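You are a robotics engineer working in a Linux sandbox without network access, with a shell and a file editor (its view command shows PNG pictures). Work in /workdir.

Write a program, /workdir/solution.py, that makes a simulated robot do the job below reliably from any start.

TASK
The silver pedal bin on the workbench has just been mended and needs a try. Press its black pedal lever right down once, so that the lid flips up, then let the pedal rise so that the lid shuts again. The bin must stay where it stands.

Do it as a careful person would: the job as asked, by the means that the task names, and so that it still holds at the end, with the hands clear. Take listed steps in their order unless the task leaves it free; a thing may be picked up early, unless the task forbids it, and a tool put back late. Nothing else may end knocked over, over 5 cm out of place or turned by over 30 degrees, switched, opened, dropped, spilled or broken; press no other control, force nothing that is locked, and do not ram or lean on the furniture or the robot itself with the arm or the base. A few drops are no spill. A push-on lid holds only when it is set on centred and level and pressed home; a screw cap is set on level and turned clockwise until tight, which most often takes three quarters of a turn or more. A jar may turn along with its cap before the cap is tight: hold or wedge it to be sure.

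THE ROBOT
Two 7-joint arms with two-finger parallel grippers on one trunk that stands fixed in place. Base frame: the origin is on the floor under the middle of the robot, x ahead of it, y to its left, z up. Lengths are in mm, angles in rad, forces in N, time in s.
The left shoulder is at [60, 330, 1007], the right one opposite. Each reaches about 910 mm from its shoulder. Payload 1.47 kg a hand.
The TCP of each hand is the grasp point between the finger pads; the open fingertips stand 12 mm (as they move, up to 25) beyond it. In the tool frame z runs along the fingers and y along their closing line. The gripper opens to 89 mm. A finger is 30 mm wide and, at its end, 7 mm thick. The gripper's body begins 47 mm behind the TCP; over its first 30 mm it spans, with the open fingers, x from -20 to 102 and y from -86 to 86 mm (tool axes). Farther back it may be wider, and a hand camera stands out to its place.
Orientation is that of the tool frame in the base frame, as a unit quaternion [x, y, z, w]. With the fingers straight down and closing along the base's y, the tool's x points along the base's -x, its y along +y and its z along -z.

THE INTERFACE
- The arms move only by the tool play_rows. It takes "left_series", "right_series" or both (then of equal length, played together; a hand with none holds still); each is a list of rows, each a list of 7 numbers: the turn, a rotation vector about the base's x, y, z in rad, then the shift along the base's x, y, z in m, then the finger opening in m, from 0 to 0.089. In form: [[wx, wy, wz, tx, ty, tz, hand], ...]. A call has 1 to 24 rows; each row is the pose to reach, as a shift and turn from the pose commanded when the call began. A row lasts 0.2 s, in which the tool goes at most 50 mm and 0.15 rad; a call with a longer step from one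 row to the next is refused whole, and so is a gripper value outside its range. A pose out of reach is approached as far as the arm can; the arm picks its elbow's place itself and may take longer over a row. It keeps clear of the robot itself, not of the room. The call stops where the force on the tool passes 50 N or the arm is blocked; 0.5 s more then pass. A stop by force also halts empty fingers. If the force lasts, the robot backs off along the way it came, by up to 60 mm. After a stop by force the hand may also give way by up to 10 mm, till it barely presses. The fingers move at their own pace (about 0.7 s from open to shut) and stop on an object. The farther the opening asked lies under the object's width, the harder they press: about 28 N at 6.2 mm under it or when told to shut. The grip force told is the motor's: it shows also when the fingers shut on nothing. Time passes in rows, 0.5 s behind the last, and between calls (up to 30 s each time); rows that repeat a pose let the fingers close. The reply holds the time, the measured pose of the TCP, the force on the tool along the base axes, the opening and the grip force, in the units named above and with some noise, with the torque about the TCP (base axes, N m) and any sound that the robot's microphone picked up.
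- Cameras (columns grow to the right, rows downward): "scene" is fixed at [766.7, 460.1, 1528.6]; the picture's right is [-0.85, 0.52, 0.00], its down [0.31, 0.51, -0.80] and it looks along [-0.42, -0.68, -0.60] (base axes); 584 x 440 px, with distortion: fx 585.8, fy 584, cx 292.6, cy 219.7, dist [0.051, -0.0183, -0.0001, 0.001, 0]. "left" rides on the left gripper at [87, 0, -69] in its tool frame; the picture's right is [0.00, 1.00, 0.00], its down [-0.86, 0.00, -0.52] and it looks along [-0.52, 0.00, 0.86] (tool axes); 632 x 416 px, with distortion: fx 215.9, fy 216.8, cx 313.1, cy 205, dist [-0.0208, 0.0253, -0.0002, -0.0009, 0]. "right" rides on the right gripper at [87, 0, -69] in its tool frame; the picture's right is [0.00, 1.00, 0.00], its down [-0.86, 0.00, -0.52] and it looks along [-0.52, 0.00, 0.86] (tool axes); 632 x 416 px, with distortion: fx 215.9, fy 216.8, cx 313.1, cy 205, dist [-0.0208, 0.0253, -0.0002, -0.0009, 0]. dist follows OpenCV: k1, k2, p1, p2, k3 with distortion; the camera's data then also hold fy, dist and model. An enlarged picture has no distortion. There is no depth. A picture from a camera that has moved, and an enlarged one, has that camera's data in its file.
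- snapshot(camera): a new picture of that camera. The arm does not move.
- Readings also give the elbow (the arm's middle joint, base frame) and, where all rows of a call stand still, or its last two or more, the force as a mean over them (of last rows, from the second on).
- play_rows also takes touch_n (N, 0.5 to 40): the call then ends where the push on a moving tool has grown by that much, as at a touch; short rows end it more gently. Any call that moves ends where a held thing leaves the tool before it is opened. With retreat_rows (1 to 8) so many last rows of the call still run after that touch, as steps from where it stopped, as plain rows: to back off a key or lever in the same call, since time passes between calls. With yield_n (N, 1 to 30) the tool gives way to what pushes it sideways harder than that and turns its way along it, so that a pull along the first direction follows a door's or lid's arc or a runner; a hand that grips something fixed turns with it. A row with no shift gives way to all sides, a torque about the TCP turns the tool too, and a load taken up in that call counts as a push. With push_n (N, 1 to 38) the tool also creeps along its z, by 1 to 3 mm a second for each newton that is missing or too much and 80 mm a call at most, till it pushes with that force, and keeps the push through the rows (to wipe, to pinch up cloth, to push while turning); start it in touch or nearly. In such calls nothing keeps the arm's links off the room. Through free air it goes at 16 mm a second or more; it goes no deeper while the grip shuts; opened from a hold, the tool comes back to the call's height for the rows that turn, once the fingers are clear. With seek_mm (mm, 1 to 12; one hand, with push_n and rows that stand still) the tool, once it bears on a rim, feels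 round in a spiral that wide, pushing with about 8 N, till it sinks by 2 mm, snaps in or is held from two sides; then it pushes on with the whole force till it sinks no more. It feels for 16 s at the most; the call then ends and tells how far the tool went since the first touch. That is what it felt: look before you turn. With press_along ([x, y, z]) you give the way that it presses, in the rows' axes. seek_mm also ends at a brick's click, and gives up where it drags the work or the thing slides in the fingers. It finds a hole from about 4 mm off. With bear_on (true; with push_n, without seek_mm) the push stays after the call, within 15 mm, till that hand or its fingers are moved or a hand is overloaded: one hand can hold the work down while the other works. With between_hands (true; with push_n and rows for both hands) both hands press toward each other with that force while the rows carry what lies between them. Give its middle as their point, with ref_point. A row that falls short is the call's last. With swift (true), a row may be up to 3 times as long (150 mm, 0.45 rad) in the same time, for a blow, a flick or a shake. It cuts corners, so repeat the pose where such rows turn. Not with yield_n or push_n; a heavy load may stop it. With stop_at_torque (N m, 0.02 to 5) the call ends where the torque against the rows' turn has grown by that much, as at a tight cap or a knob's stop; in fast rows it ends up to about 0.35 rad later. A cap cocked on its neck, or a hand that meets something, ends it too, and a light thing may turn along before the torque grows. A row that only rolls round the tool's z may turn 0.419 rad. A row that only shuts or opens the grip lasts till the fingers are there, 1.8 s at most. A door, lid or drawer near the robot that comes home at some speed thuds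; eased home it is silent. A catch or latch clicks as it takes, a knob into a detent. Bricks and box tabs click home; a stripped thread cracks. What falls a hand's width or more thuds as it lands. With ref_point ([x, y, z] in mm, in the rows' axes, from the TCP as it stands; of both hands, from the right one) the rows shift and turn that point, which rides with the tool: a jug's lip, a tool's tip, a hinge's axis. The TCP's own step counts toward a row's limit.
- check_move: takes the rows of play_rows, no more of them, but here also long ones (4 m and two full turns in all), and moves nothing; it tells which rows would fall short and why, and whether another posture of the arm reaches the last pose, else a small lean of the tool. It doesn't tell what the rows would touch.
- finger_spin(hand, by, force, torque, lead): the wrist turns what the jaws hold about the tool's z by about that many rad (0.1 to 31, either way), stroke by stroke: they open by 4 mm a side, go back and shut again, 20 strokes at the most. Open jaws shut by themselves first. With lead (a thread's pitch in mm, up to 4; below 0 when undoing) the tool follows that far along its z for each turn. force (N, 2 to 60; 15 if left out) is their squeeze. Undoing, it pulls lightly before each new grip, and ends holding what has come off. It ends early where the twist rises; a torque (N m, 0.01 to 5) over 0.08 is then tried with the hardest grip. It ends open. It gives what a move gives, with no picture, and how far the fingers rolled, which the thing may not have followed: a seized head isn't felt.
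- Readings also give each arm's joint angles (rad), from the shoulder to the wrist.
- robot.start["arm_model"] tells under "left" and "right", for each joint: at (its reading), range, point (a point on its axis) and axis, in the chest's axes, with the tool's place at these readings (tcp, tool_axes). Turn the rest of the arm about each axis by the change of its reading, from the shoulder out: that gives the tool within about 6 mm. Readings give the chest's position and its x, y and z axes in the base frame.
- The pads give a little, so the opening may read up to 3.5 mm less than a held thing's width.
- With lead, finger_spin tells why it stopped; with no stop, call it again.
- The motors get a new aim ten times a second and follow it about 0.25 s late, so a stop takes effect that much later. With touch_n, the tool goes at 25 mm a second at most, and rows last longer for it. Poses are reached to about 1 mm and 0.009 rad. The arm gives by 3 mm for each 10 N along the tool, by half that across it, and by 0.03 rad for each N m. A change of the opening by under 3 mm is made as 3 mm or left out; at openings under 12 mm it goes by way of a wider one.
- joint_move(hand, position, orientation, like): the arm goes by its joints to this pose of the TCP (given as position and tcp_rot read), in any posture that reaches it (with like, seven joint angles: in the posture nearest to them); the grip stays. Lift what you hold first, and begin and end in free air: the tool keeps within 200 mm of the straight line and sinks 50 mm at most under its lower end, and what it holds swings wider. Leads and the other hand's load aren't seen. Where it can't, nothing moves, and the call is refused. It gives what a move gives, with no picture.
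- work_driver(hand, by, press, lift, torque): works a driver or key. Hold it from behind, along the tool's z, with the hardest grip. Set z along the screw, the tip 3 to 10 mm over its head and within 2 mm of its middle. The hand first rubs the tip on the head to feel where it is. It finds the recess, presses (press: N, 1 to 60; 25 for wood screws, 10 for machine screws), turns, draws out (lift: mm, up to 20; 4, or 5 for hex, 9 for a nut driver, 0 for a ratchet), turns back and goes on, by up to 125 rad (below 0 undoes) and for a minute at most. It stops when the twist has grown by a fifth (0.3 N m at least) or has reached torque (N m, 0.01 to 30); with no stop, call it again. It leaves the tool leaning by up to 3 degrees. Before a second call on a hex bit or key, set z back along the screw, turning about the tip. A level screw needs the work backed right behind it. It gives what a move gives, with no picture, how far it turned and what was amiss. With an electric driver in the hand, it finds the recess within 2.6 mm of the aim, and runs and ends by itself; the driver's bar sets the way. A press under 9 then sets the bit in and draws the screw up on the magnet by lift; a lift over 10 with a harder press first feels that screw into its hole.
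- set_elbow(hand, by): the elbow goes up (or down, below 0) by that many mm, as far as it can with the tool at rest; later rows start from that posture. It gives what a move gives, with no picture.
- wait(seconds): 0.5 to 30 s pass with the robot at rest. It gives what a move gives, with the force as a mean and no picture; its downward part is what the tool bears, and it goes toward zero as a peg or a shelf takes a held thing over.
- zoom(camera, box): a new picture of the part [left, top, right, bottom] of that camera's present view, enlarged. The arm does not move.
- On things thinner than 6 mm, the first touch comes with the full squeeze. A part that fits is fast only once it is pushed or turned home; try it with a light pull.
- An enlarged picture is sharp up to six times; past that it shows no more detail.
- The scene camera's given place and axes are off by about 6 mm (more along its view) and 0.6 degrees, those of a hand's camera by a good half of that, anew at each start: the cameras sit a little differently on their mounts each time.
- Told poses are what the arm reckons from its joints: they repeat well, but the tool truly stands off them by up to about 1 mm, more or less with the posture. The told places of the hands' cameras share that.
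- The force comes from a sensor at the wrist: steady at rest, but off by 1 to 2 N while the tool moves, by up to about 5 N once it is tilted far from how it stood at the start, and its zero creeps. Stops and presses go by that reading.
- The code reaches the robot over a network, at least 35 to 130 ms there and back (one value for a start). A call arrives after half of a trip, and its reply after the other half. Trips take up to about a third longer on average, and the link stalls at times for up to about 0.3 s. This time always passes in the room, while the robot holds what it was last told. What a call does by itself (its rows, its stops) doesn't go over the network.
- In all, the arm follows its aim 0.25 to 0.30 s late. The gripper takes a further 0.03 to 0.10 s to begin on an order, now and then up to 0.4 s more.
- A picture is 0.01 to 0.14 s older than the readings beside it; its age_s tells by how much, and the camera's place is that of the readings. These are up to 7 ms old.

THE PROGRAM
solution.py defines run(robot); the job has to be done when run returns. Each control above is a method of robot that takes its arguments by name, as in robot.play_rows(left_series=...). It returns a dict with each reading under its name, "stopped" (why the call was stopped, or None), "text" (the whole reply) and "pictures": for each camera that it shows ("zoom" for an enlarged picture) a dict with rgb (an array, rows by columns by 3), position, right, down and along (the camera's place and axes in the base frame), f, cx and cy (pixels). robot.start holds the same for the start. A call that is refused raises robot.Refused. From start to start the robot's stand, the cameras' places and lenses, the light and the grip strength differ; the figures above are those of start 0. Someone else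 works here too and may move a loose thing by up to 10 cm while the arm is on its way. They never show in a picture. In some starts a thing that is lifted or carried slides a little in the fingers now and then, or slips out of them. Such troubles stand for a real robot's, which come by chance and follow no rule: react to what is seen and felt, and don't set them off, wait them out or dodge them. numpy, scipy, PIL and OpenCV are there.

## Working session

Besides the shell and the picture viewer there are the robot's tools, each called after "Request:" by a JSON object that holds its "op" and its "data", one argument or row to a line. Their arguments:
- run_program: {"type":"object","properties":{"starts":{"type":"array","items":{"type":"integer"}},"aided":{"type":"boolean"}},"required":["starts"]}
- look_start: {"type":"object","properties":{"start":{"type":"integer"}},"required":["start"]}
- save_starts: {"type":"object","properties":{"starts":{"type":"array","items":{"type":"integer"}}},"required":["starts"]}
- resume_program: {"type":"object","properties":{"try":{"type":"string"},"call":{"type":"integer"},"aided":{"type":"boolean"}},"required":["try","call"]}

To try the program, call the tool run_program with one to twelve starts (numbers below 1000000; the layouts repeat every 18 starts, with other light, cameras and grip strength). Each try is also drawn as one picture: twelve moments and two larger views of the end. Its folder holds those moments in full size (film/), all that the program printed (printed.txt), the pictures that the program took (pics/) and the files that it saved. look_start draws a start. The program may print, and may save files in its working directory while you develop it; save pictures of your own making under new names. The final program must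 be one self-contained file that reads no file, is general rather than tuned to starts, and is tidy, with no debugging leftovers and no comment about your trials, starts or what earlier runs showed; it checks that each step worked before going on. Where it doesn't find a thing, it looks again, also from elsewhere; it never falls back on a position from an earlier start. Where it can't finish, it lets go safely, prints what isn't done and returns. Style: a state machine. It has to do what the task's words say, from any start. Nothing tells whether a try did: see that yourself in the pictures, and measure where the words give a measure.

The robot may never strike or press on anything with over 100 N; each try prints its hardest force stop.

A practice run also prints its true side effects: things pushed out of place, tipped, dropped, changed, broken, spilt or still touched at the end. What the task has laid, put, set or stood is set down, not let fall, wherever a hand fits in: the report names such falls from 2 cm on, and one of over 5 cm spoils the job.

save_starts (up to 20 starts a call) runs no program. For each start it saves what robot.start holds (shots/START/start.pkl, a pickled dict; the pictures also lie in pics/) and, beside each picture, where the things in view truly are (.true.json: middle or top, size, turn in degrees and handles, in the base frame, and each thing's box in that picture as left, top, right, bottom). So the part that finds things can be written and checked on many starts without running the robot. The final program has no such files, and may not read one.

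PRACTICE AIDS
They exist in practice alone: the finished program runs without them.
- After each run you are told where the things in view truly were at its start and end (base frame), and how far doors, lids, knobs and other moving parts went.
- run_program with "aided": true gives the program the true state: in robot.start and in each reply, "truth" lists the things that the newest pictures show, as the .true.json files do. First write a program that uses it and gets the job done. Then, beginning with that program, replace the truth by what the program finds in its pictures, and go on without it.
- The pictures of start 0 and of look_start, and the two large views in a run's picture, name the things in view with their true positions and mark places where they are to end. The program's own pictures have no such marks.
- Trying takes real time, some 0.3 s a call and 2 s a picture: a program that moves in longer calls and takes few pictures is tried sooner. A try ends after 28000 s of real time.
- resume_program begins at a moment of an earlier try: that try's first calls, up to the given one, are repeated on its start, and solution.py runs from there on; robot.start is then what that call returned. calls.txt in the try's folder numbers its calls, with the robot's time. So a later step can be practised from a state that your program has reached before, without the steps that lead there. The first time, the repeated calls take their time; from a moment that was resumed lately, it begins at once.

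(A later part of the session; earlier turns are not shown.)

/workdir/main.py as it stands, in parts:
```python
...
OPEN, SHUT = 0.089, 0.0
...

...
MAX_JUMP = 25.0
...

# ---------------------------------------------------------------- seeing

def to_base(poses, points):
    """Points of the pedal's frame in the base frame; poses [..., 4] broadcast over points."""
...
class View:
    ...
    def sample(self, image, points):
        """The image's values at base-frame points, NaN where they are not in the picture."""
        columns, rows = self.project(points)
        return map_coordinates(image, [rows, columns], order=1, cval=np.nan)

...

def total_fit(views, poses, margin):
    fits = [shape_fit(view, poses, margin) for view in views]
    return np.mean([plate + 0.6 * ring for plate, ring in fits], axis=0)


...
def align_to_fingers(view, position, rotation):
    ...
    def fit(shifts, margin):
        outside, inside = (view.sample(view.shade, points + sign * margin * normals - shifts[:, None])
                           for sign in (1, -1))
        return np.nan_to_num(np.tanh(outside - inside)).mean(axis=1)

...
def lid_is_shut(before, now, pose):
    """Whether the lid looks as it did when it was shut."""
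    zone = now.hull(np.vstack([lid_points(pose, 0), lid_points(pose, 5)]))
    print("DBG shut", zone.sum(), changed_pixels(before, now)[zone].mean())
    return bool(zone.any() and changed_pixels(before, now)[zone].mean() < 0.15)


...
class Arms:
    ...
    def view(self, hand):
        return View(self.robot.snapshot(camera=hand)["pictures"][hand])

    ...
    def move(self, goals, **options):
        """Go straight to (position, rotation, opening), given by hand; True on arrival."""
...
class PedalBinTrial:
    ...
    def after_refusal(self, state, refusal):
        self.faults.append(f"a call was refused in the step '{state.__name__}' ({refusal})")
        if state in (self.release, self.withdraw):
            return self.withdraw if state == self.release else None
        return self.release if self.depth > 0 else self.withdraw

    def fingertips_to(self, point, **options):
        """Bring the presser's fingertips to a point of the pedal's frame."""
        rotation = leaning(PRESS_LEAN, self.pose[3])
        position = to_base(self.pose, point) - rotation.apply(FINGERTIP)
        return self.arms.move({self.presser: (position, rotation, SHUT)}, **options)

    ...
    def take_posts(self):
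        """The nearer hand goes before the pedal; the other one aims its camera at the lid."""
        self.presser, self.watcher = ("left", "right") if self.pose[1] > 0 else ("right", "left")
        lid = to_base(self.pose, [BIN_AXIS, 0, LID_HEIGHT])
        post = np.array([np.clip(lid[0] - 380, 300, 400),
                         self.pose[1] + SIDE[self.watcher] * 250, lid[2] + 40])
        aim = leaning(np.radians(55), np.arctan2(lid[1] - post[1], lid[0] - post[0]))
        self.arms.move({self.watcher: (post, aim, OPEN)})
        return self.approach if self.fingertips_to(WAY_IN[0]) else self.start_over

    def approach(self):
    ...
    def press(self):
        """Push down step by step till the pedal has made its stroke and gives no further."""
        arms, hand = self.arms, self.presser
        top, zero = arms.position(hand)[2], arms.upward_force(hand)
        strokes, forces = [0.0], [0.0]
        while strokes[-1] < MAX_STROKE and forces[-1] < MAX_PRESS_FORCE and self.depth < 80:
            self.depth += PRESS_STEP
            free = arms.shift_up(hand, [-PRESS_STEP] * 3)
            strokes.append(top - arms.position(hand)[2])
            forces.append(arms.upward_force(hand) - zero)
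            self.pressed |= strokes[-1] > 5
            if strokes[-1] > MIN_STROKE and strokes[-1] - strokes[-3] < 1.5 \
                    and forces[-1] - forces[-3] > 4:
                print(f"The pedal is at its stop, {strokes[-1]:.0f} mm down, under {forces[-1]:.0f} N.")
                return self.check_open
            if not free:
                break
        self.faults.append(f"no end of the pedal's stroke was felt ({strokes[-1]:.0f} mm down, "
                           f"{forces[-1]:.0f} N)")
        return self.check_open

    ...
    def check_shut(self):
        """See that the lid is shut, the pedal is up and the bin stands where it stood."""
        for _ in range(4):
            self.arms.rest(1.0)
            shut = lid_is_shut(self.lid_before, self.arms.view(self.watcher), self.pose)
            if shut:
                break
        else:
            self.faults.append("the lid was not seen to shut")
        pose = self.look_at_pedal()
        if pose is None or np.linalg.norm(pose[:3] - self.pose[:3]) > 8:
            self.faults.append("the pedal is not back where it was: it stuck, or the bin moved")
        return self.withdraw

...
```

```bash
cd /workdir; grep -v -E 'DBG|view\.dbg' main.py > solution.py; python3 - <<'E'
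s=open('solution.py').read()
def rep(a,b):
    global s
    assert s.count(a)==1,(a,s.count(a))
    s=s.replace(a,b)
a=s.index('MIN_PLATE_FIT, MIN_RING_FIT');b=s.index('\n\n# ------')
s=s[:a]+'''# Limits for what is seen.
MIN_PLATE_FIT, MIN_RING_FIT, MIN_FINGER_FIT = 0.3, 0.7, 0.4
MAX_JUMP = 25.0  # between two looks; more means that the bin was moved
LID_UP = 45.0  # degrees

# The stroke.
GUARD_FORCE, TOUCH_FORCE, MAX_PRESS_FORCE = 6.0, 3.0, 35.0
PRESS_STEP, MIN_STROKE, MAX_STROKE, MAX_DEPTH = 3.0, 15.0, 45.0, 80.0
RISE_PER_ROW, SETTLE_PER_ROW, SETTLE_DEPTH = 1.0, 0.2, 16.0
MAX_APPROACHES = 5
'''+s[b:]
rep("while strokes[-1] < MAX_STROKE and forces[-1] < MAX_PRESS_FORCE and self.depth < 80:","while strokes[-1] < MAX_STROKE and forces[-1] < MAX_PRESS_FORCE and self.depth < MAX_DEPTH:")
rep('''            if strokes[-1] > MIN_STROKE and strokes[-1] - strokes[-3] < 1.5 \\
                    and forces[-1] - forces[-3] > 4:
                print(f"The pedal is at its stop, {strokes[-1]:.0f} mm down, under {forces[-1]:.0f} N.")
''','''            if (strokes[-1] > MIN_STROKE and strokes[-1] - strokes[-3] < 1.5
                    and forces[-1] - forces[-3] > 4):
                print(f"The pedal is at its stop: {strokes[-1]:.0f} mm down, {forces[-1]:.0f} N.")
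''')
rep('''        self.faults.append(f"a call was refused in the step '{state.__name__}' ({refusal})")
        if state in (self.release, self.withdraw):
            return self.withdraw if state == self.release else None
        return self.release if self.depth > 0 else self.withdraw
''','''        """The state that lets go safely after a call was refused in this one."""
        self.faults.append(f"a call was refused in the step '{state.__name__}' ({refusal})")
        if state == self.withdraw:
            return None
        return self.release if self.depth > 0 and state != self.release else self.withdraw
''')
rep('''            shut = lid_is_shut(self.lid_before, self.arms.view(self.watcher), self.pose)
            if shut:
                break
''','''            if lid_is_shut(self.lid_before, self.arms.view(self.watcher), self.pose):
                break
''')
rep('''        outside, inside = (view.sample(view.shade, points + sign * margin * normals - shifts[:, None])
                           for sign in (1, -1))
''','''        edges = points - shifts[:, None]
        outside = view.sample(view.shade, edges + margin * normals)
        inside = view.sample(view.shade, edges - margin * normals)
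''')
rep("def total_fit(views, poses, margin):\n",'def total_fit(views, poses, margin):\n    """One score for each pose, over all views."""\n')
rep('''        self.arms.move({self.watcher: (post, aim, OPEN)})
        return self.approach if self.fingertips_to(WAY_IN[0]) else self.start_over
''','''        if not self.arms.move({self.watcher: (post, aim, OPEN)}):
            print("The watching hand fell short of its post; it watches from where it is.")
        return self.approach if self.fingertips_to(WAY_IN[0]) else self.start_over
''')
open('solution.py','w').write(s)
E
python3 -m pyflakes solution.py 2>/dev/null; python3 -c "import solution"; awk 'length>100{print FILENAME": "FNR}' solution.py; cat solution.py
```

```text
solution.py: 174
"""Try a pedal bin: press its pedal right down once, see the lid flip up, and ease it shut.

Both hand cameras find the bin by fitting its shape. One hand then presses the pedal with
its shut fingertips, leaning away from the bin's wall, while the other watches the lid.
Lengths are in mm and forces in N. A pose of the bin is [x, y, z, yaw] of its pedal plate.
"""
import cv2
import numpy as np
from scipy.ndimage import map_coordinates
from scipy.spatial.transform import Rotation

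# The bin's shape in the pedal's frame: origin in the middle of the plate, x toward the bin.
PLATE_HALF = np.array([25.0, 45.0, 4.0])
PLATE_CORNER = 10.0
PLATE_TOP = 5.0
BIN_AXIS = 150.0
BIN_RADIUS = 126.0
FOOT_RING = (-39.0, -13.0)
LID_HEIGHT = 310.0
LID_DOME = 30.0

# The hands.
SIDE = {"left": 1.0, "right": -1.0}
OPEN, SHUT = 0.089, 0.0
MAX_ROWS = 24
FINGERTIP = np.array([15.0, 0.0, 25.0])  # edge of the shut fingertips that presses, tool frame
# Outline of one shut finger as its camera sees it: (y, z) to (y, z) in the tool's plane x = 15.
FINGER_OUTLINE = [((1.8, 22.7), (5.5, 22.7)), ((6.3, 21.0), (6.3, 7.0)), ((7.8, 4.6), (11.3, 4.6)),
                  ((12.1, 3.0), (12.1, -16.0)), ((18.5, -29.5), (26.0, -37.0))]
PRESS_LEAN = np.radians(35)

# Survey poses of the left hand (the right one mirrors them): position, lean, turn in degrees.
SURVEYS = [((350, 230, 1250), 45, -25), ((330, 150, 1180), 35, -10),
           ((350, 300, 1320), 35, -10), ((300, 200, 1300), 55, -20)]
SEARCH_BOX = ((420, 900), (-450, 450), (720, 1120))

# Places of the fingertips in the pedal's frame.
PRESS_POINT = np.array([-10.0, 0.0, PLATE_TOP])
WAY_IN = [PRESS_POINT + offset for offset in ([-130, 0, 110], [-35, 0, 110], [0, 0, 25])]
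ON_PEDAL = np.array([7.0, 12.0, 7.0])  # how far they may be off the press point

# Limits for what is seen.
MIN_PLATE_FIT, MIN_RING_FIT, MIN_FINGER_FIT = 0.3, 0.7, 0.4
MAX_JUMP = 25.0  # between two looks; more means that the bin was moved
LID_UP = 45.0  # degrees

# The stroke.
GUARD_FORCE, TOUCH_FORCE, MAX_PRESS_FORCE = 6.0, 3.0, 35.0
PRESS_STEP, MIN_STROKE, MAX_STROKE, MAX_DEPTH = 3.0, 15.0, 45.0, 80.0
RISE_PER_ROW, SETTLE_PER_ROW, SETTLE_DEPTH = 1.0, 0.2, 16.0
MAX_APPROACHES = 5


# ---------------------------------------------------------------- seeing

def to_base(poses, points):
    """Points of the pedal's frame in the base frame; poses [..., 4] broadcast over points."""
    poses, points = np.asarray(poses, float), np.asarray(points, float)
    cos, sin = np.cos(poses[..., 3]), np.sin(poses[..., 3])
    x, y, z = np.moveaxis(points, -1, 0)
    return np.stack([poses[..., 0] + cos * x - sin * y,
                     poses[..., 1] + sin * x + cos * y,
                     poses[..., 2] + z], axis=-1)


def to_pedal(poses, point):
    """A point of the base frame in the pedal's frame of each pose."""
    x, y, z = np.moveaxis(point - poses[..., :3], -1, 0)
    cos, sin = np.cos(poses[..., 3]), np.sin(poses[..., 3])
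    return np.stack([cos * x + sin * y, cos * y - sin * x, z], axis=-1)


class View:
    """One picture, as log brightness, with its camera."""

    def __init__(self, picture):
        self.camera = picture
        self.position = np.asarray(picture["position"], float)
        self.axes = np.array([picture["right"], picture["down"], picture["along"]], float)
        grey = picture["rgb"].astype(np.float32).mean(axis=2)
        self.shade = cv2.GaussianBlur(np.log(grey + 8.0), (0, 0), 0.7)

    def project(self, points):
        """Columns and rows of base-frame points; far off the picture where not in view."""
        camera = self.camera
        x, y, z = np.moveaxis((points - self.position) @ self.axes.T, -1, 0)
        ahead = z > 0.3 * np.hypot(x, y)
        z = np.where(ahead, z, np.inf)
        x, y = x / z, y / z
        k1, k2, p1, p2, k3 = camera.get("dist", np.zeros(5))
        r2 = x * x + y * y
        radial = 1 + r2 * (k1 + r2 * (k2 + r2 * k3))
        x, y = (x * radial + 2 * p1 * x * y + p2 * (r2 + 2 * x * x),
                y * radial + 2 * p2 * x * y + p1 * (r2 + 2 * y * y))
        return (np.where(ahead, camera["cx"] + camera["f"] * x, -1e4),
                np.where(ahead, camera["cy"] + camera.get("fy", camera["f"]) * y, -1e4))

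    def sample(self, image, points):
        """The image's values at base-frame points, NaN where they are not in the picture."""
        columns, rows = self.project(points)
        return map_coordinates(image, [rows, columns], order=1, cval=np.nan)

    def hull(self, points):
        """Mask of the convex hull of base-frame points."""
        mask = np.zeros(self.shade.shape, np.uint8)
        pixels = np.round(np.stack(self.project(points), axis=-1)).astype(np.int32)
        cv2.fillConvexPoly(mask, cv2.convexHull(pixels), 1)
        return mask > 0


def plate_outline():
    """Points round the pedal plate, and their outward normals."""
    half = PLATE_HALF[:2]
    points, normals = [], []
    for sign in (-1, 1):
        for along in np.linspace(-1, 1, 8) * (half[1] - PLATE_CORNER):
            points.append([sign * half[0], along, 0])
            normals.append([sign, 0, 0])
        for along in np.linspace(-1, 1, 5) * (half[0] - PLATE_CORNER):
            points.append([along, sign * half[1], 0])
            normals.append([0, sign, 0])
        for other in (-1, 1):
            corner = np.array([sign, other])
            points.append([*(corner * (half - PLATE_CORNER * (1 - 0.5 ** 0.5))), 0])
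            normals.append([*(corner * 0.5 ** 0.5), 0])
    return np.array(points, float), np.array(normals, float)


def ring_outline():
    """Points on both edges of the foot ring, the wall's normals there, and ways off the ring."""
    angles = np.radians(np.arange(80, 281, 10))
    radial = np.stack([np.cos(angles), np.sin(angles), 0 * angles], axis=-1)
    points = [BIN_RADIUS * radial + [BIN_AXIS, 0, height] for height in FOOT_RING]
    off = [np.tile([0.0, 0.0, sign], (len(angles), 1)) for sign in (-1, 1)]
    return np.vstack(points), np.vstack([radial, radial]), np.vstack(off)


PLATE_POINTS, PLATE_NORMALS = plate_outline()
RING_POINTS, RING_NORMALS, RING_OFF = ring_outline()


def edge_contrast(view, poses, points, offsets):
    """From -1 to 1: how much brighter the picture is just outside edge points than inside."""
    outside = view.sample(view.shade, to_base(poses, points + offsets))
    inside = view.sample(view.shade, to_base(poses, points - offsets))
    return np.nan_to_num(np.tanh((outside - inside) / 0.3))


def shape_fit(view, poses, margin):
    """How well the black plate and the black foot ring show at each of these poses."""
    poses = np.atleast_2d(poses)[:, None, :]
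    eye = to_pedal(poses, view.position)

    side_shows = ((eye - PLATE_POINTS) * PLATE_NORMALS).sum(axis=-1) > 0
    silhouette = PLATE_POINTS + np.where(side_shows, -1, 1)[..., None] * [0, 0, PLATE_HALF[2]]
    plate = edge_contrast(view, poses, silhouette, margin * PLATE_NORMALS).clip(0).mean(axis=1)

    sight = eye - RING_POINTS
    facing = (sight * RING_NORMALS).sum(axis=-1) > 0.1 * np.linalg.norm(sight, axis=-1)
    rise = np.maximum(sight[..., 2:], 1.0)
    at_plate = RING_POINTS - sight * RING_POINTS[:, 2:] / rise
    shows = facing & (np.abs(at_plate[..., :2]) > PLATE_HALF[:2] + 5).any(axis=-1)
    ring = edge_contrast(view, poses, RING_POINTS, 1.5 * margin * RING_OFF)
    return plate, (ring * shows).sum(axis=1) / np.maximum(shows.sum(axis=1), 6)


def total_fit(views, poses, margin):
    """One score for each pose, over all views."""
    fits = [shape_fit(view, poses, margin) for view in views]
    return np.mean([plate + 0.6 * ring for plate, ring in fits], axis=0)


def maximise(score, guess, unit, margins):
    """Cross-entropy search near the guess for the best score(candidates, margin), coarse to fine."""
    random = np.random.default_rng(0)
    unit = np.asarray(unit, float)
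    for margin in margins:
        spread = np.diag((1.5 * margin * unit) ** 2)
        for _ in range(7):
            candidates = random.multivariate_normal(guess, spread, 400)
            best = candidates[np.argsort(-score(candidates, margin))[:40]]
            spread = (best - guess).T @ (best - guess) / len(best) + np.diag((0.1 * unit) ** 2)
            guess = best.mean(axis=0)
    return guess


def refine(views, pose, margins):
    """The best fitting pose of the bin near this one."""
    return maximise(lambda poses, margin: total_fit(views, poses, margin),
                    pose, (1, 1, 1, 0.008), margins)


def align_to_fingers(view, position, rotation):
    """Correct a hand camera's told place, so that the shut fingers fall where they show."""
    points, normals = [], []
    for start, end in np.array(FINGER_OUTLINE):
        along = (end - start) / np.linalg.norm(end - start)
        for side in (-1, 1):
            points += [[FINGERTIP[0], side * y, z] for y, z in np.linspace(start, end, 4)]
            normals += [[0, -side * along[1], along[0]]] * 4
    points, normals = position + rotation.apply(points), rotation.apply(normals)

    def fit(shifts, margin):
        edges = points - shifts[:, None]
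        outside = view.sample(view.shade, edges + margin * normals)
        inside = view.sample(view.shade, edges - margin * normals)
        return np.nan_to_num(np.tanh(outside - inside)).mean(axis=1)

    shift = maximise(fit, np.zeros(3), (1, 1, 1), (4.0, 2.0, 0.8))
    if fit(shift[None], 2.0)[0] > MIN_FINGER_FIT:
        view.position = view.position + shift


def shows_bin(views, pose, margin):
    """Whether the views show both the plate and the foot ring at this pose."""
    plate, ring = np.mean([shape_fit(view, pose, margin) for view in views], axis=(0, 2))
    return bool(plate > MIN_PLATE_FIT and ring > MIN_RING_FIT)


def find_bin(views):
    """Search the whole space before the robot for the bin; its pose, or None."""
    axes = [np.arange(low, high, 7.0) for low, high in SEARCH_BOX]
    places = np.stack(np.meshgrid(*axes), axis=-1).reshape(-1, 3)
    kernel = cv2.getStructuringElement(cv2.MORPH_ELLIPSE, (41, 41))
    for view in views:
        darkness = cv2.morphologyEx(view.shade, cv2.MORPH_BLACKHAT, kernel)
        places = places[view.sample(darkness, places) > 0.3]
        before = np.fmax(*(view.sample(view.shade, places + [-50, y, 0]) for y in (-40, 40)))
        places = places[before - view.sample(view.shade, places) > 0.5]
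    if not len(places):
        return None
    poses, fits = [], []
    for yaw in np.radians(np.arange(-60, 61, 12)):
        turned = np.column_stack([places, np.full(len(places), yaw)])
        for chunk in np.array_split(turned, len(turned) // 4000 + 1):
            poses.append(chunk)
            fits.append(total_fit(views, chunk, 7.0))
    poses, fits = np.vstack(poses), np.concatenate(fits)
    found = []
    while len(found) < 3 and len(poses):
        best = poses[np.argmax(fits)]
        found.append(refine(views, best, (6.0, 4.0)))
        apart = np.linalg.norm(poses[:, :3] - best[:3], axis=1) > 30
        poses, fits = poses[apart], fits[apart]
    pose = found[int(np.argmax(total_fit(views, np.array(found), 4.0)))]
    return pose if shows_bin(views, pose, 6.0) else None


def track_bin(view, expected):
    """The bin's pose in a close view; None if it isn't about where it is expected."""
    pose = refine([view], expected, (5.0, 3.0, 2.0))
    near = np.linalg.norm(pose[:3] - expected[:3]) < MAX_JUMP
    return pose if near and shows_bin([view], pose, 4.0) else None


def lid_points(pose, degrees):
    """The rim and the crown of the lid, swung up about its rear hinge, in the base frame."""
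    turns = np.linspace(0, 2 * np.pi, 36, endpoint=False)
    circle = np.stack([np.cos(turns), np.sin(turns), 0 * turns], axis=-1) * BIN_RADIUS
    lid = np.vstack([circle, 0.5 * circle + [0, 0, LID_DOME]]) - [BIN_RADIUS, 0, 0]
    swung = Rotation.from_euler("y", degrees, degrees=True).apply(lid)
    return to_base(pose, swung + [BIN_AXIS + BIN_RADIUS, 0, LID_HEIGHT])


def changed_pixels(before, now):
    """Mask of what differs between two pictures of a camera at rest."""
    difference = now.shade - before.shade
    difference -= np.median(difference)
    return cv2.GaussianBlur(np.abs(difference), (0, 0), 1.5) > 0.06


def lid_angle(before, now, pose):
    """How many degrees the lid stands open, given a picture of it shut; 0 if none shows."""
    changed = changed_pixels(before, now)
    angles = np.arange(0, 101, 2)
    masks = [now.hull(lid_points(pose, angle)) for angle in angles]
    changed &= np.any(masks, axis=0) & ~masks[0]
    overlap = [(changed & mask).sum() / max((changed | mask & ~masks[0]).sum(), 1)
               for mask in masks]
    return float(angles[np.argmax(overlap)]) if max(overlap) > 0.3 else 0.0


def lid_is_shut(before, now, pose):
    """Whether the lid looks as it did when it was shut."""
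    zone = now.hull(np.vstack([lid_points(pose, 0), lid_points(pose, 5)]))
    return bool(zone.any() and changed_pixels(before, now)[zone].mean() < 0.15)


# ---------------------------------------------------------------- moving

def leaning(lean, yaw):
    """Tool orientation: fingers down, leant forward by lean, then turned about the vertical."""
    return Rotation.from_euler("yz", [np.pi - lean, yaw])


class Arms:
    """The robot's controls in terms of poses, with the newest readings."""

    def __init__(self, robot):
        self.robot = robot
        self.readings = robot.start

    def position(self, hand):
        return np.array(self.readings[f"{hand}_position"], float)

    def rotation(self, hand):
        return Rotation.from_quat(self.readings[f"{hand}_tcp_rot"])

    def fingertip(self, hand):
        return self.position(hand) + self.rotation(hand).apply(FINGERTIP)

    def upward_force(self, hand):
        mean = self.readings.get(f"{hand}_mean force")
        return (self.readings[f"{hand}_wrist_force"] if mean is None else mean)[2]

    def view(self, hand):
        return View(self.robot.snapshot(camera=hand)["pictures"][hand])

    def close_view(self, hand):
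        """A picture from a shut hand, its camera's place corrected by the fingers in it."""
        view = self.view(hand)
        align_to_fingers(view, self.position(hand), self.rotation(hand))
        return view

    def rest(self, seconds):
        self.readings = self.robot.wait(seconds=seconds)

    def play(self, series, **options):
        """Play rows, given by hand; False if the call was stopped."""
        series = {f"{hand}_series": np.asarray(rows).tolist() for hand, rows in series.items()}
        self.readings = self.robot.play_rows(**series, **options)
        return not self.readings["stopped"]

    def move(self, goals, **options):
        """Go straight to (position, rotation, opening), given by hand; True on arrival."""
        ways = {hand: np.concatenate([(rotation * self.rotation(hand).inv()).as_rotvec(),
                                      (position - self.position(hand)) / 1000])
                for hand, (position, rotation, _) in goals.items()}
        count = max(max(np.linalg.norm(way[:3]) / 0.1, np.linalg.norm(way[3:]) / 0.03)
                    for way in ways.values())
        count = int(np.clip(np.ceil(count), 2, MAX_ROWS - 2))
        shares = np.minimum(np.arange(1, count + 3) / count, 1.0)
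        series = {hand: [[*(share * way), goals[hand][2]] for share in shares]
                  for hand, way in ways.items()}
        return self.play(series, **options) and all(
            np.linalg.norm(goal[0] - self.position(hand)) < 5 for hand, goal in goals.items())

    def shift_up(self, hand, heights, **options):
        """Take the shut hand through these heights over its commanded place, one a row."""
        return self.play({hand: [[0, 0, 0, 0, 0, z / 1000, SHUT] for z in heights]}, **options)


# ---------------------------------------------------------------- the job

class PedalBinTrial:
    """State machine: each state does one step, checks it, and returns the next state."""

    def __init__(self, robot):
        self.arms = Arms(robot)
        self.pose = None          # of the bin
        self.presser = None
        self.watcher = None
        self.lid_before = None    # the watcher's picture of the shut lid
        self.near_bin = False     # the pressing hand is on its way in, or there
        self.depth = 0.0          # commanded depth under the first touch
        self.pressed = False
        self.approaches = 0
        self.faults = []

    def run(self):
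        state = self.survey
        while state is not None:
            try:
                state = state()
            except self.arms.robot.Refused as refusal:
                state = self.after_refusal(state, refusal)
        if not self.pressed:
            self.faults.append("the pedal was not pressed, so the lid was not tried")
        if self.faults:
            print("Not done: " + "; ".join(self.faults) + ".")
        else:
            print("Done: the pedal went right down once, the lid flipped up and shut again.")

    def after_refusal(self, state, refusal):
        """The state that lets go safely after a call was refused in this one."""
        self.faults.append(f"a call was refused in the step '{state.__name__}' ({refusal})")
        if state == self.withdraw:
            return None
        return self.release if self.depth > 0 and state != self.release else self.withdraw

    def fingertips_to(self, point, **options):
        """Bring the presser's fingertips to a point of the pedal's frame."""
        rotation = leaning(PRESS_LEAN, self.pose[3])
        position = to_base(self.pose, point) - rotation.apply(FINGERTIP)
        return self.arms.move({self.presser: (position, rotation, SHUT)}, **options)

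    def look_at_pedal(self):
        """The bin's pose as the presser's camera shows it now; None if it has gone."""
        return track_bin(self.arms.close_view(self.presser), self.pose)

    def miss(self, pose, point):
        """How far the presser's fingertips are from a point of the pedal's frame, by axis."""
        return to_pedal(pose, self.arms.fingertip(self.presser)) - point

    def back_out(self):
        """Take the presser up and back from the bin; True when it is clear."""
        if self.near_bin:
            self.near_bin = not self.fingertips_to(WAY_IN[0])
        return not self.near_bin

    def survey(self):
        """Find the bin with both hand cameras, from one viewpoint after another."""
        for (x, y, z), lean, turn in SURVEYS:
            self.arms.move({
                hand: (np.array([x, side * y, z]), leaning(*np.radians([lean, side * turn])), OPEN)
                for hand, side in SIDE.items()})
            self.pose = find_bin([self.arms.view(hand) for hand in SIDE])
            if self.pose is not None:
                return self.take_posts
        self.faults.append("the bin was not found")
        return None

    def take_posts(self):
        """The nearer hand goes before the pedal; the other one aims its camera at the lid."""
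        self.presser, self.watcher = ("left", "right") if self.pose[1] > 0 else ("right", "left")
        lid = to_base(self.pose, [BIN_AXIS, 0, LID_HEIGHT])
        post = np.array([np.clip(lid[0] - 380, 300, 400),
                         self.pose[1] + SIDE[self.watcher] * 250, lid[2] + 40])
        aim = leaning(np.radians(55), np.arctan2(lid[1] - post[1], lid[0] - post[0]))
        if not self.arms.move({self.watcher: (post, aim, OPEN)}):
            print("The watching hand fell short of its post; it watches from where it is.")
        return self.approach if self.fingertips_to(WAY_IN[0]) else self.start_over

    def approach(self):
        """Come over the pedal in guarded stages, finding it anew at each."""
        for point in WAY_IN[1:]:
            pose = self.look_at_pedal()
            if pose is None:
                return self.start_over
            self.pose, self.near_bin = pose, True
            if not self.fingertips_to(point, touch_n=GUARD_FORCE):
                return self.start_over
        return self.aim

    def aim(self):
        """Keep a picture of the shut lid, and make sure the fingertips are over the pedal."""
        for _ in range(3):
            self.lid_before = self.arms.view(self.watcher)
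            pose = self.look_at_pedal()
            if pose is None:
                break
            self.pose = pose
            if np.linalg.norm(self.miss(pose, WAY_IN[-1])[:2]) < 3:
                return self.touch
            if not self.fingertips_to(WAY_IN[-1], touch_n=GUARD_FORCE):
                break
        return self.start_over

    def touch(self):
        """Lower the fingertips till they meet something, and see that it is the pedal."""
        gap = self.miss(self.pose, PRESS_POINT)[2]
        heights = -np.linspace(0, gap + 10, 17)[1:]
        if self.arms.shift_up(self.presser, heights, touch_n=TOUCH_FORCE):
            return self.start_over
        pose = self.look_at_pedal()
        if pose is None or (np.abs(self.miss(pose, PRESS_POINT)) > ON_PEDAL).any():
            return self.start_over
        return self.press

    def start_over(self):
        """The pedal isn't where it was seen, or is not to be reached: back off and look again."""
        self.approaches += 1
        if self.back_out() and self.approaches < MAX_APPROACHES:
            return self.survey
        self.faults.append("the fingers could not be set on the pedal")
        return self.withdraw

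    def press(self):
        """Push down step by step till the pedal has made its stroke and gives no further."""
        arms, hand = self.arms, self.presser
        top, zero = arms.position(hand)[2], arms.upward_force(hand)
        strokes, forces = [0.0], [0.0]
        while strokes[-1] < MAX_STROKE and forces[-1] < MAX_PRESS_FORCE and self.depth < MAX_DEPTH:
            self.depth += PRESS_STEP
            free = arms.shift_up(hand, [-PRESS_STEP] * 3)
            strokes.append(top - arms.position(hand)[2])
            forces.append(arms.upward_force(hand) - zero)
            self.pressed |= strokes[-1] > 5
            if (strokes[-1] > MIN_STROKE and strokes[-1] - strokes[-3] < 1.5
                    and forces[-1] - forces[-3] > 4):
                print(f"The pedal is at its stop: {strokes[-1]:.0f} mm down, {forces[-1]:.0f} N.")
                return self.check_open
            if not free:
                break
        self.faults.append(f"no end of the pedal's stroke was felt ({strokes[-1]:.0f} mm down, "
                           f"{forces[-1]:.0f} N)")
        return self.check_open

    def check_open(self):
        """With the pedal held down, see that the lid is up."""
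        for _ in range(3):
            self.arms.rest(0.5)
            angle = lid_angle(self.lid_before, self.arms.view(self.watcher), self.pose)
            if angle >= LID_UP:
                print(f"The lid is up, at about {angle:.0f} degrees.")
                return self.release
        self.faults.append("the lid was not seen to flip up")
        return self.release

    def release(self):
        """Let the pedal rise slowly, so that the lid settles, and lift the fingers off it."""
        depths = np.concatenate([np.arange(self.depth, SETTLE_DEPTH, -RISE_PER_ROW),
                                 np.arange(min(self.depth, SETTLE_DEPTH), 0, -SETTLE_PER_ROW), [0]])
        for rows in np.array_split(depths, len(depths) // MAX_ROWS + 1):
            self.arms.shift_up(self.presser, self.depth - rows)
            self.depth = rows[-1]
        self.fingertips_to(WAY_IN[-1])
        return self.check_shut

    def check_shut(self):
        """See that the lid is shut, the pedal is up and the bin stands where it stood."""
        for _ in range(4):
            self.arms.rest(1.0)
            if lid_is_shut(self.lid_before, self.arms.view(self.watcher), self.pose):
                break
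        else:
            self.faults.append("the lid was not seen to shut")
        pose = self.look_at_pedal()
        if pose is None or np.linalg.norm(pose[:3] - self.pose[:3]) > 8:
            self.faults.append("the pedal is not back where it was: it stuck, or the bin moved")
        return self.withdraw

    def withdraw(self):
        """End with the hands clear of the bin."""
        if not self.back_out():
            self.faults.append("the hand could not be drawn clear of the bin")
        return None


def run(robot):
    PedalBinTrial(robot).run()
```

Request:
{"op": "run_program", "data": {
  "starts": [1009,2028,3047,4066,5085,6104,7123,8142,9161,10180,11199,12218]
}}

```text
start 1009: the program ran to its end; ended at 75 s after 39 calls; force stops 0; side effects: none; picture: runs/009_start1009/film.png
truly, at the start (base frame, mm): pedal middle [605.0, 20.0, 939.0], turned to -0.0 degrees (shut 0.0, open 6.0); index card middle [590.0, -340.0, 901.0], turned -91.0 degrees; pedal bin lid middle [754.0, 20.0, 1263.0], turned to -0.0 degrees (shut 0.0, open 94.0)
truly, at the end (base frame, mm): pedal middle [605.0, 20.0, 939.0], turned to -0.0 degrees (shut 0.0, open 6.0); pedal bin middle [755.0, 20.0, 1072.0], turned -90.0 degrees; pedal bin lid middle [754.0, 20.0, 1263.0], turned to -0.0 degrees (shut 0.0, open 94.0); index card middle [590.0, -340.0, 901.0], turned -91.0 degrees; middle workbench drawer middle [718.0, 220.0, 776.0], slid to 0.0 (shut 0.0, open 515.0)
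truly, parts that move: pedal turns from 0 (shut) to 6 (open) degrees: -0 at the start, -0 to 6.5 on the way, -0 at the end; pedal bin lid turns from 0 (shut) to 94 (open) degrees: -0 at the start, -0 to 45.5 on the way, -0 at the end; middle workbench drawer slides from 0 (shut) to 515 (open) mm: 0 at the start, 0 to 0 on the way, 0 at the end
The pedal is at its stop: 29 mm down, 15 N.
The lid is up, at about 66 degrees.
Done: the pedal went right down once, the lid flipped up and shut again.

start 2028: the program ran to its end; ended at 76 s after 39 calls; force stops 0; side effects: none; picture: runs/009_start2028/film.png
truly, at the start (base frame, mm): pedal middle [655.0, -30.0, 939.0], turned to -0.0 degrees (shut 0.0, open 6.0)
truly, at the end (base frame, mm): pedal middle [655.0, -30.0, 939.0], turned to -0.0 degrees (shut 0.0, open 6.0); pedal bin middle [805.0, -30.0, 1072.0], turned -90.0 degrees; pedal bin lid middle [804.0, -30.0, 1263.0], turned to -0.0 degrees (shut 0.0, open 94.0); index card middle [640.0, -390.0, 901.0], turned -91.0 degrees; middle workbench drawer middle [768.0, 170.0, 776.0], slid to 0.0 (shut 0.0, open 515.0)
truly, parts that move: pedal turns from 0 (shut) to 6 (open) degrees: -0 at the start, -0 to 6.5 on the way, -0 at the end; pedal bin lid turns from 0 (shut) to 94 (open) degrees: -0 at the start, -0 to 41.7 on the way, -0 at the end; middle workbench drawer slides from 0 (shut) to 515 (open) mm: 0 at the start, 0 to 0 on the way, 0 at the end
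The pedal is at its stop: 29 mm down, 14 N.
The lid is up, at about 66 degrees.
Done: the pedal went right down once, the lid flipped up and shut again.

start 3047: the program ran to its end; ended at 74 s after 39 calls; force stops 0; side effects: none; picture: runs/009_start3047/film.png
truly, at the start (base frame, mm): pedal middle [555.0, -30.0, 939.0], turned to -0.0 degrees (shut 0.0, open 6.0); pedal bin lid middle [704.0, -30.0, 1263.0], turned to -0.0 degrees (shut 0.0, open 94.0); index card middle [540.0, -390.0, 901.0], turned -91.0 degrees; pedal bin middle [705.0, -30.0, 1072.0], turned -90.0 degrees; parts scale tare button middle [514.0, 495.0, 919.0], slid to -0.0 (shut 0.0, open 2.0)
truly, at the end (base frame, mm): pedal middle [555.0, -30.0, 939.0], turned to -0.0 degrees (shut 0.0, open 6.0); pedal bin middle [705.0, -30.0, 1072.0], turned -90.0 degrees; pedal bin lid middle [704.0, -30.0, 1263.0], turned to -0.0 degrees (shut 0.0, open 94.0); index card middle [540.0, -390.0, 901.0], turned -91.0 degrees; middle workbench drawer middle [668.0, 170.0, 776.0], slid to 0.0 (shut 0.0, open 515.0)
truly, parts that move: pedal turns from 0 (shut) to 6 (open) degrees: -0 at the start, -0 to 6.5 on the way, -0 at the end; pedal bin lid turns from 0 (shut) to 94 (open) degrees: -0 at the start, -0 to 46 on the way, -0 at the end; parts scale tare button slides from 0 (shut) to 2 (open) mm: -0 at the start, -0 to -0 on the way, -0 at the end; middle workbench drawer slides from 0 (shut) to 515 (open) mm: 0 at the start, 0 to 0 on the way, 0 at the end
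The pedal is at its stop: 29 mm down, 17 N.
The lid is up, at about 60 degrees.
Done: the pedal went right down once, the lid flipped up and shut again.

start 4066: the program ran to its end; ended at 75 s after 39 calls; force stops 0; side effects: none; picture: runs/009_start4066/film.png
truly, at the start (base frame, mm): pedal middle [555.0, -30.0, 939.0], turned to -0.0 degrees (shut 0.0, open 6.0); pedal bin lid middle [704.0, -30.0, 1263.0], turned to -0.0 degrees (shut 0.0, open 94.0); pedal bin middle [705.0, -30.0, 1072.0], turned -90.0 degrees; index card middle [540.0, -390.0, 901.0], turned -91.0 degrees
truly, at the end (base frame, mm): pedal middle [555.0, -30.0, 939.0], turned to -0.0 degrees (shut 0.0, open 6.0); pedal bin middle [705.0, -30.0, 1072.0], turned -90.0 degrees; pedal bin lid middle [704.0, -30.0, 1263.0], turned to -0.0 degrees (shut 0.0, open 94.0); index card middle [540.0, -390.0, 901.0], turned -91.0 degrees; middle workbench drawer middle [668.0, 170.0, 776.0], slid to 0.0 (shut 0.0, open 515.0)
truly, parts that move: pedal turns from 0 (shut) to 6 (open) degrees: -0 at the start, -0 to 6.5 on the way, -0 at the end; pedal bin lid turns from 0 (shut) to 94 (open) degrees: -0 at the start, -0 to 42.2 on the way, -0 at the end; middle workbench drawer slides from 0 (shut) to 515 (open) mm: 0 at the start, 0 to 0 on the way, 0 at the end
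The pedal is at its stop: 29 mm down, 17 N.
The lid is up, at about 68 degrees.
Done: the pedal went right down once, the lid flipped up and shut again.

start 5085: the program ran to its end; ended at 73 s after 39 calls; force stops 0; side effects: none; picture: runs/009_start5085/film.png
truly, at the start (base frame, mm): pedal middle [655.0, -30.0, 939.0], turned to -0.0 degrees (shut 0.0, open 6.0); index card middle [640.0, -390.0, 901.0], turned -91.0 degrees
truly, at the end (base frame, mm): pedal middle [655.0, -30.0, 939.0], turned to -0.0 degrees (shut 0.0, open 6.0); pedal bin middle [805.0, -30.0, 1072.0], turned -90.0 degrees; pedal bin lid middle [804.0, -30.0, 1263.0], turned to -0.0 degrees (shut 0.0, open 94.0); index card middle [640.0, -390.0, 901.0], turned -91.0 degrees; middle workbench drawer middle [768.0, 170.0, 776.0], slid to 0.0 (shut 0.0, open 515.0)
truly, parts that move: pedal turns from 0 (shut) to 6 (open) degrees: -0 at the start, -0 to 6.5 on the way, -0 at the end; pedal bin lid turns from 0 (shut) to 94 (open) degrees: -0 at the start, -0 to 42.7 on the way, -0 at the end; middle workbench drawer slides from 0 (shut) to 515 (open) mm: 0 at the start, 0 to 0 on the way, 0 at the end
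The pedal is at its stop: 29 mm down, 14 N.
The lid is up, at about 68 degrees.
Done: the pedal went right down once, the lid flipped up and shut again.

start 6104: the program ran to its end; ended at 73 s after 39 calls; force stops 0; side effects: none; picture: runs/009_start6104/film.png
truly, at the start (base frame, mm): pedal middle [555.0, -30.0, 939.0], turned to -0.0 degrees (shut 0.0, open 6.0); pedal bin lid middle [704.0, -30.0, 1263.0], turned to -0.0 degrees (shut 0.0, open 94.0); pedal bin middle [705.0, -30.0, 1072.0], turned -90.0 degrees; index card middle [540.0, -390.0, 901.0], turned -91.0 degrees; parts scale tare button middle [514.0, 495.0, 919.0], slid to -0.0 (shut 0.0, open 2.0)
truly, at the end (base frame, mm): pedal middle [555.0, -30.0, 939.0], turned to -0.0 degrees (shut 0.0, open 6.0); pedal bin middle [705.0, -30.0, 1072.0], turned -90.0 degrees; pedal bin lid middle [704.0, -30.0, 1263.0], turned to -0.0 degrees (shut 0.0, open 94.0); index card middle [540.0, -390.0, 901.0], turned -91.0 degrees; middle workbench drawer middle [668.0, 170.0, 776.0], slid to 0.0 (shut 0.0, open 515.0)
truly, parts that move: pedal turns from 0 (shut) to 6 (open) degrees: -0 at the start, -0 to 6.5 on the way, -0 at the end; pedal bin lid turns from 0 (shut) to 94 (open) degrees: -0 at the start, -0 to 41.2 on the way, -0 at the end; parts scale tare button slides from 0 (shut) to 2 (open) mm: -0 at the start, -0 to -0 on the way, -0 at the end; middle workbench drawer slides from 0 (shut) to 515 (open) mm: 0 at the start, 0 to 0 on the way, 0 at the end
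The pedal is at its stop: 30 mm down, 18 N.
The lid is up, at about 70 degrees.
Done: the pedal went right down once, the lid flipped up and shut again.

start 7123: the program ran to its end; ended at 76 s after 39 calls; force stops 0; side effects: none; picture: runs/009_start7123/film.png
truly, at the start (base frame, mm): pedal middle [605.0, 20.0, 939.0], turned to -0.0 degrees (shut 0.0, open 6.0); index card middle [590.0, -340.0, 901.0], turned -91.0 degrees; pedal bin lid middle [754.0, 20.0, 1263.0], turned to -0.0 degrees (shut 0.0, open 94.0); pedal bin middle [755.0, 20.0, 1072.0], turned -90.0 degrees
truly, at the end (base frame, mm): pedal middle [605.0, 20.0, 939.0], turned to -0.0 degrees (shut 0.0, open 6.0); pedal bin middle [755.0, 20.0, 1072.0], turned -90.0 degrees; pedal bin lid middle [754.0, 20.0, 1263.0], turned to -0.0 degrees (shut 0.0, open 94.0); middle workbench drawer middle [718.0, 220.0, 776.0], slid to 0.0 (shut 0.0, open 515.0)
truly, parts that move: pedal turns from 0 (shut) to 6 (open) degrees: -0 at the start, -0 to 6.5 on the way, -0 at the end; pedal bin lid turns from 0 (shut) to 94 (open) degrees: -0 at the start, -0 to 43.8 on the way, -0 at the end; middle workbench drawer slides from 0 (shut) to 515 (open) mm: 0 at the start, 0 to 0 on the way, 0 at the end
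The pedal is at its stop: 29 mm down, 16 N.
The lid is up, at about 68 degrees.
Done: the pedal went right down once, the lid flipped up and shut again.

start 8142: the program ran to its end; ended at 74 s after 39 calls; force stops 0; side effects: none; picture: runs/009_start8142/film.png
truly, at the start (base frame, mm): pedal middle [655.0, -30.0, 939.0], turned to -0.0 degrees (shut 0.0, open 6.0); index card middle [640.0, -390.0, 901.0], turned -91.0 degrees
truly, at the end (base frame, mm): pedal middle [655.0, -30.0, 939.0], turned to -0.0 degrees (shut 0.0, open 6.0); pedal bin middle [805.0, -30.0, 1072.0], turned -90.0 degrees; pedal bin lid middle [804.0, -30.0, 1263.0], turned to -0.0 degrees (shut 0.0, open 94.0); index card middle [640.0, -390.0, 901.0], turned -91.0 degrees; middle workbench drawer middle [768.0, 170.0, 776.0], slid to 0.0 (shut 0.0, open 515.0)
truly, parts that move: pedal turns from 0 (shut) to 6 (open) degrees: -0 at the start, -0 to 6.5 on the way, -0 at the end; pedal bin lid turns from 0 (shut) to 94 (open) degrees: -0 at the start, -0 to 42.7 on the way, -0 at the end; middle workbench drawer slides from 0 (shut) to 515 (open) mm: 0 at the start, 0 to 0 on the way, 0 at the end
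The pedal is at its stop: 29 mm down, 16 N.
The lid is up, at about 64 degrees.
Done: the pedal went right down once, the lid flipped up and shut again.

start 9161: the program ran to its end; ended at 75 s after 38 calls; force stops 0; side effects: none; picture: runs/009_start9161/film.png
truly, at the start (base frame, mm): pedal middle [555.0, -30.0, 939.0], turned to -0.0 degrees (shut 0.0, open 6.0); pedal bin lid middle [704.0, -30.0, 1263.0], turned to -0.0 degrees (shut 0.0, open 94.0); index card middle [540.0, -390.0, 901.0], turned -91.0 degrees; pedal bin middle [705.0, -30.0, 1072.0], turned -90.0 degrees
truly, at the end (base frame, mm): pedal middle [555.0, -30.0, 939.0], turned to -0.0 degrees (shut 0.0, open 6.0); pedal bin middle [705.0, -30.0, 1072.0], turned -90.0 degrees; pedal bin lid middle [704.0, -30.0, 1263.0], turned to -0.0 degrees (shut 0.0, open 94.0); index card middle [540.0, -390.0, 901.0], turned -91.0 degrees; middle workbench drawer middle [668.0, 170.0, 776.0], slid to 0.0 (shut 0.0, open 515.0)
truly, parts that move: pedal turns from 0 (shut) to 6 (open) degrees: -0 at the start, -0 to 6.5 on the way, -0 at the end; pedal bin lid turns from 0 (shut) to 94 (open) degrees: -0 at the start, -0 to 45.9 on the way, -0 at the end; middle workbench drawer slides from 0 (shut) to 515 (open) mm: 0 at the start, 0 to 0 on the way, 0 at the end
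The pedal is at its stop: 29 mm down, 13 N.
The lid is up, at about 68 degrees.
Done: the pedal went right down once, the lid flipped up and shut again.

start 10180: the program ran to its end; ended at 74 s after 38 calls; force stops 0; side effects: none; picture: runs/009_start10180/film.png
truly, at the start (base frame, mm): pedal middle [605.0, 20.0, 939.0], turned to -0.0 degrees (shut 0.0, open 6.0); pedal bin lid middle [754.0, 20.0, 1263.0], turned to -0.0 degrees (shut 0.0, open 94.0); index card middle [590.0, -340.0, 901.0], turned -91.0 degrees; pedal bin middle [755.0, 20.0, 1072.0], turned -90.0 degrees
truly, at the end (base frame, mm): pedal middle [605.0, 20.0, 939.0], turned to -0.0 degrees (shut 0.0, open 6.0); pedal bin middle [755.0, 20.0, 1072.0], turned -90.0 degrees; pedal bin lid middle [754.0, 20.0, 1263.0], turned to -0.0 degrees (shut 0.0, open 94.0); index card middle [590.0, -340.0, 901.0], turned -91.0 degrees; middle workbench drawer middle [718.0, 220.0, 776.0], slid to 0.0 (shut 0.0, open 515.0)
truly, parts that move: pedal turns from 0 (shut) to 6 (open) degrees: -0 at the start, -0 to 6.5 on the way, -0 at the end; pedal bin lid turns from 0 (shut) to 94 (open) degrees: -0 at the start, -0 to 44.4 on the way, -0 at the end; middle workbench drawer slides from 0 (shut) to 515 (open) mm: 0 at the start, 0 to 0 on the way, 0 at the end
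The pedal is at its stop: 29 mm down, 12 N.
The lid is up, at about 64 degrees.
Done: the pedal went right down once, the lid flipped up and shut again.

start 11199: the program ran to its end; ended at 74 s after 39 calls; force stops 0; side effects: none; picture: runs/009_start11199/film.png
truly, at the start (base frame, mm): pedal middle [655.0, -30.0, 939.0], turned to -0.0 degrees (shut 0.0, open 6.0); index card middle [640.0, -390.0, 901.0], turned -91.0 degrees
truly, at the end (base frame, mm): pedal middle [655.0, -30.0, 939.0], turned to -0.0 degrees (shut 0.0, open 6.0); pedal bin middle [805.0, -30.0, 1072.0], turned -90.0 degrees; pedal bin lid middle [804.0, -30.0, 1263.0], turned to -0.0 degrees (shut 0.0, open 94.0); index card middle [640.0, -390.0, 901.0], turned -91.0 degrees; middle workbench drawer middle [768.0, 170.0, 776.0], slid to 0.0 (shut 0.0, open 515.0)
truly, parts that move: pedal turns from 0 (shut) to 6 (open) degrees: -0 at the start, -0 to 6.5 on the way, -0 at the end; pedal bin lid turns from 0 (shut) to 94 (open) degrees: -0 at the start, -0 to 44.2 on the way, -0 at the end; middle workbench drawer slides from 0 (shut) to 515 (open) mm: 0 at the start, 0 to 0 on the way, 0 at the end
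The pedal is at its stop: 29 mm down, 16 N.
The lid is up, at about 64 degrees.
Done: the pedal went right down once, the lid flipped up and shut again.

start 12218: the program ran to its end; ended at 76 s after 39 calls; force stops 0; side effects: none; picture: runs/009_start12218/film.png
truly, at the start (base frame, mm): pedal middle [555.0, -30.0, 939.0], turned to -0.0 degrees (shut 0.0, open 6.0); pedal bin lid middle [704.0, -30.0, 1263.0], turned to -0.0 degrees (shut 0.0, open 94.0); index card middle [540.0, -390.0, 901.0], turned -91.0 degrees; pedal bin middle [705.0, -30.0, 1072.0], turned -90.0 degrees; parts scale tare button middle [514.0, 495.0, 919.0], slid to -0.0 (shut 0.0, open 2.0)
truly, at the end (base frame, mm): pedal middle [555.0, -30.0, 939.0], turned to -0.0 degrees (shut 0.0, open 6.0); pedal bin middle [705.0, -30.0, 1072.0], turned -90.0 degrees; pedal bin lid middle [704.0, -30.0, 1263.0], turned to -0.0 degrees (shut 0.0, open 94.0); index card middle [540.0, -390.0, 901.0], turned -91.0 degrees; middle workbench drawer middle [668.0, 170.0, 776.0], slid to 0.0 (shut 0.0, open 515.0)
truly, parts that move: pedal turns from 0 (shut) to 6 (open) degrees: -0 at the start, -0 to 6.5 on the way, -0 at the end; pedal bin lid turns from 0 (shut) to 94 (open) degrees: -0 at the start, -0 to 46.2 on the way, -0 at the end; parts scale tare button slides from 0 (shut) to 2 (open) mm: -0 at the start, -0 to -0 on the way, -0 at the end; middle workbench drawer slides from 0 (shut) to 515 (open) mm: 0 at the start, 0 to 0 on the way, 0 at the end
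The pedal is at its stop: 29 mm down, 17 N.
The lid is up, at about 68 degrees.
Done: the pedal went right down once, the lid flipped up and shut again.
```

```bash
cd /workdir && ls runs | tail -15 && ls runs/009_start3047 runs/009_start3047/pics runs/009_start3047/film && cat runs/009_start3047/printed.txt && wc -l solution.py && cat mont.py
```

```text
008_start0
008_start1
008_start5
009_start1009
009_start10180
009_start11199
009_start12218
009_start2028
009_start3047
009_start4066
009_start5085
009_start6104
009_start7123
009_start8142
009_start9161
runs/009_start3047:
calls.txt
film
film.png
pics
printed.txt
solution.py

runs/009_start3047/film:
00_0s.png
01_9s.png
02_18s.png
03_26s.png
04_31s.png
05_37s.png
06_43s.png
07_49s.png
08_59s.png
09_69s.png
10_74s.png
11_74s.png

runs/009_start3047/pics:
000_left.json
000_left.png
000_right.json
000_right.png
000_scene.json
000_scene.png
002_left.json
002_left.png
003_right.json
003_right.png
007_right.json
007_right.png
010_right.json
010_right.png
012_left.json
012_left.png
013_right.json
013_right.png
016_right.json
016_right.png
035_left.json
035_left.png
046_left.json
046_left.png
047_right.json
047_right.png
The pedal is at its stop: 29 mm down, 17 N.
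The lid is up, at about 60 degrees.
Done: the pedal went right down once, the lid flipped up and shut again.
541 solution.py
import sys
from PIL import Image
out=sys.argv[1];cols=int(sys.argv[2]);fs=sys.argv[3:]
ims=[Image.open(f).convert('RGB') for f in fs]
w=max(i.width for i in ims);h=max(i.height for i in ims)
M=Image.new('RGB',(w*cols,h*((len(ims)+cols-1)//cols)))
for i,im in enumerate(ims): M.paste(im,((i%cols)*w,(i//cols)*h))
M.save(out)
```

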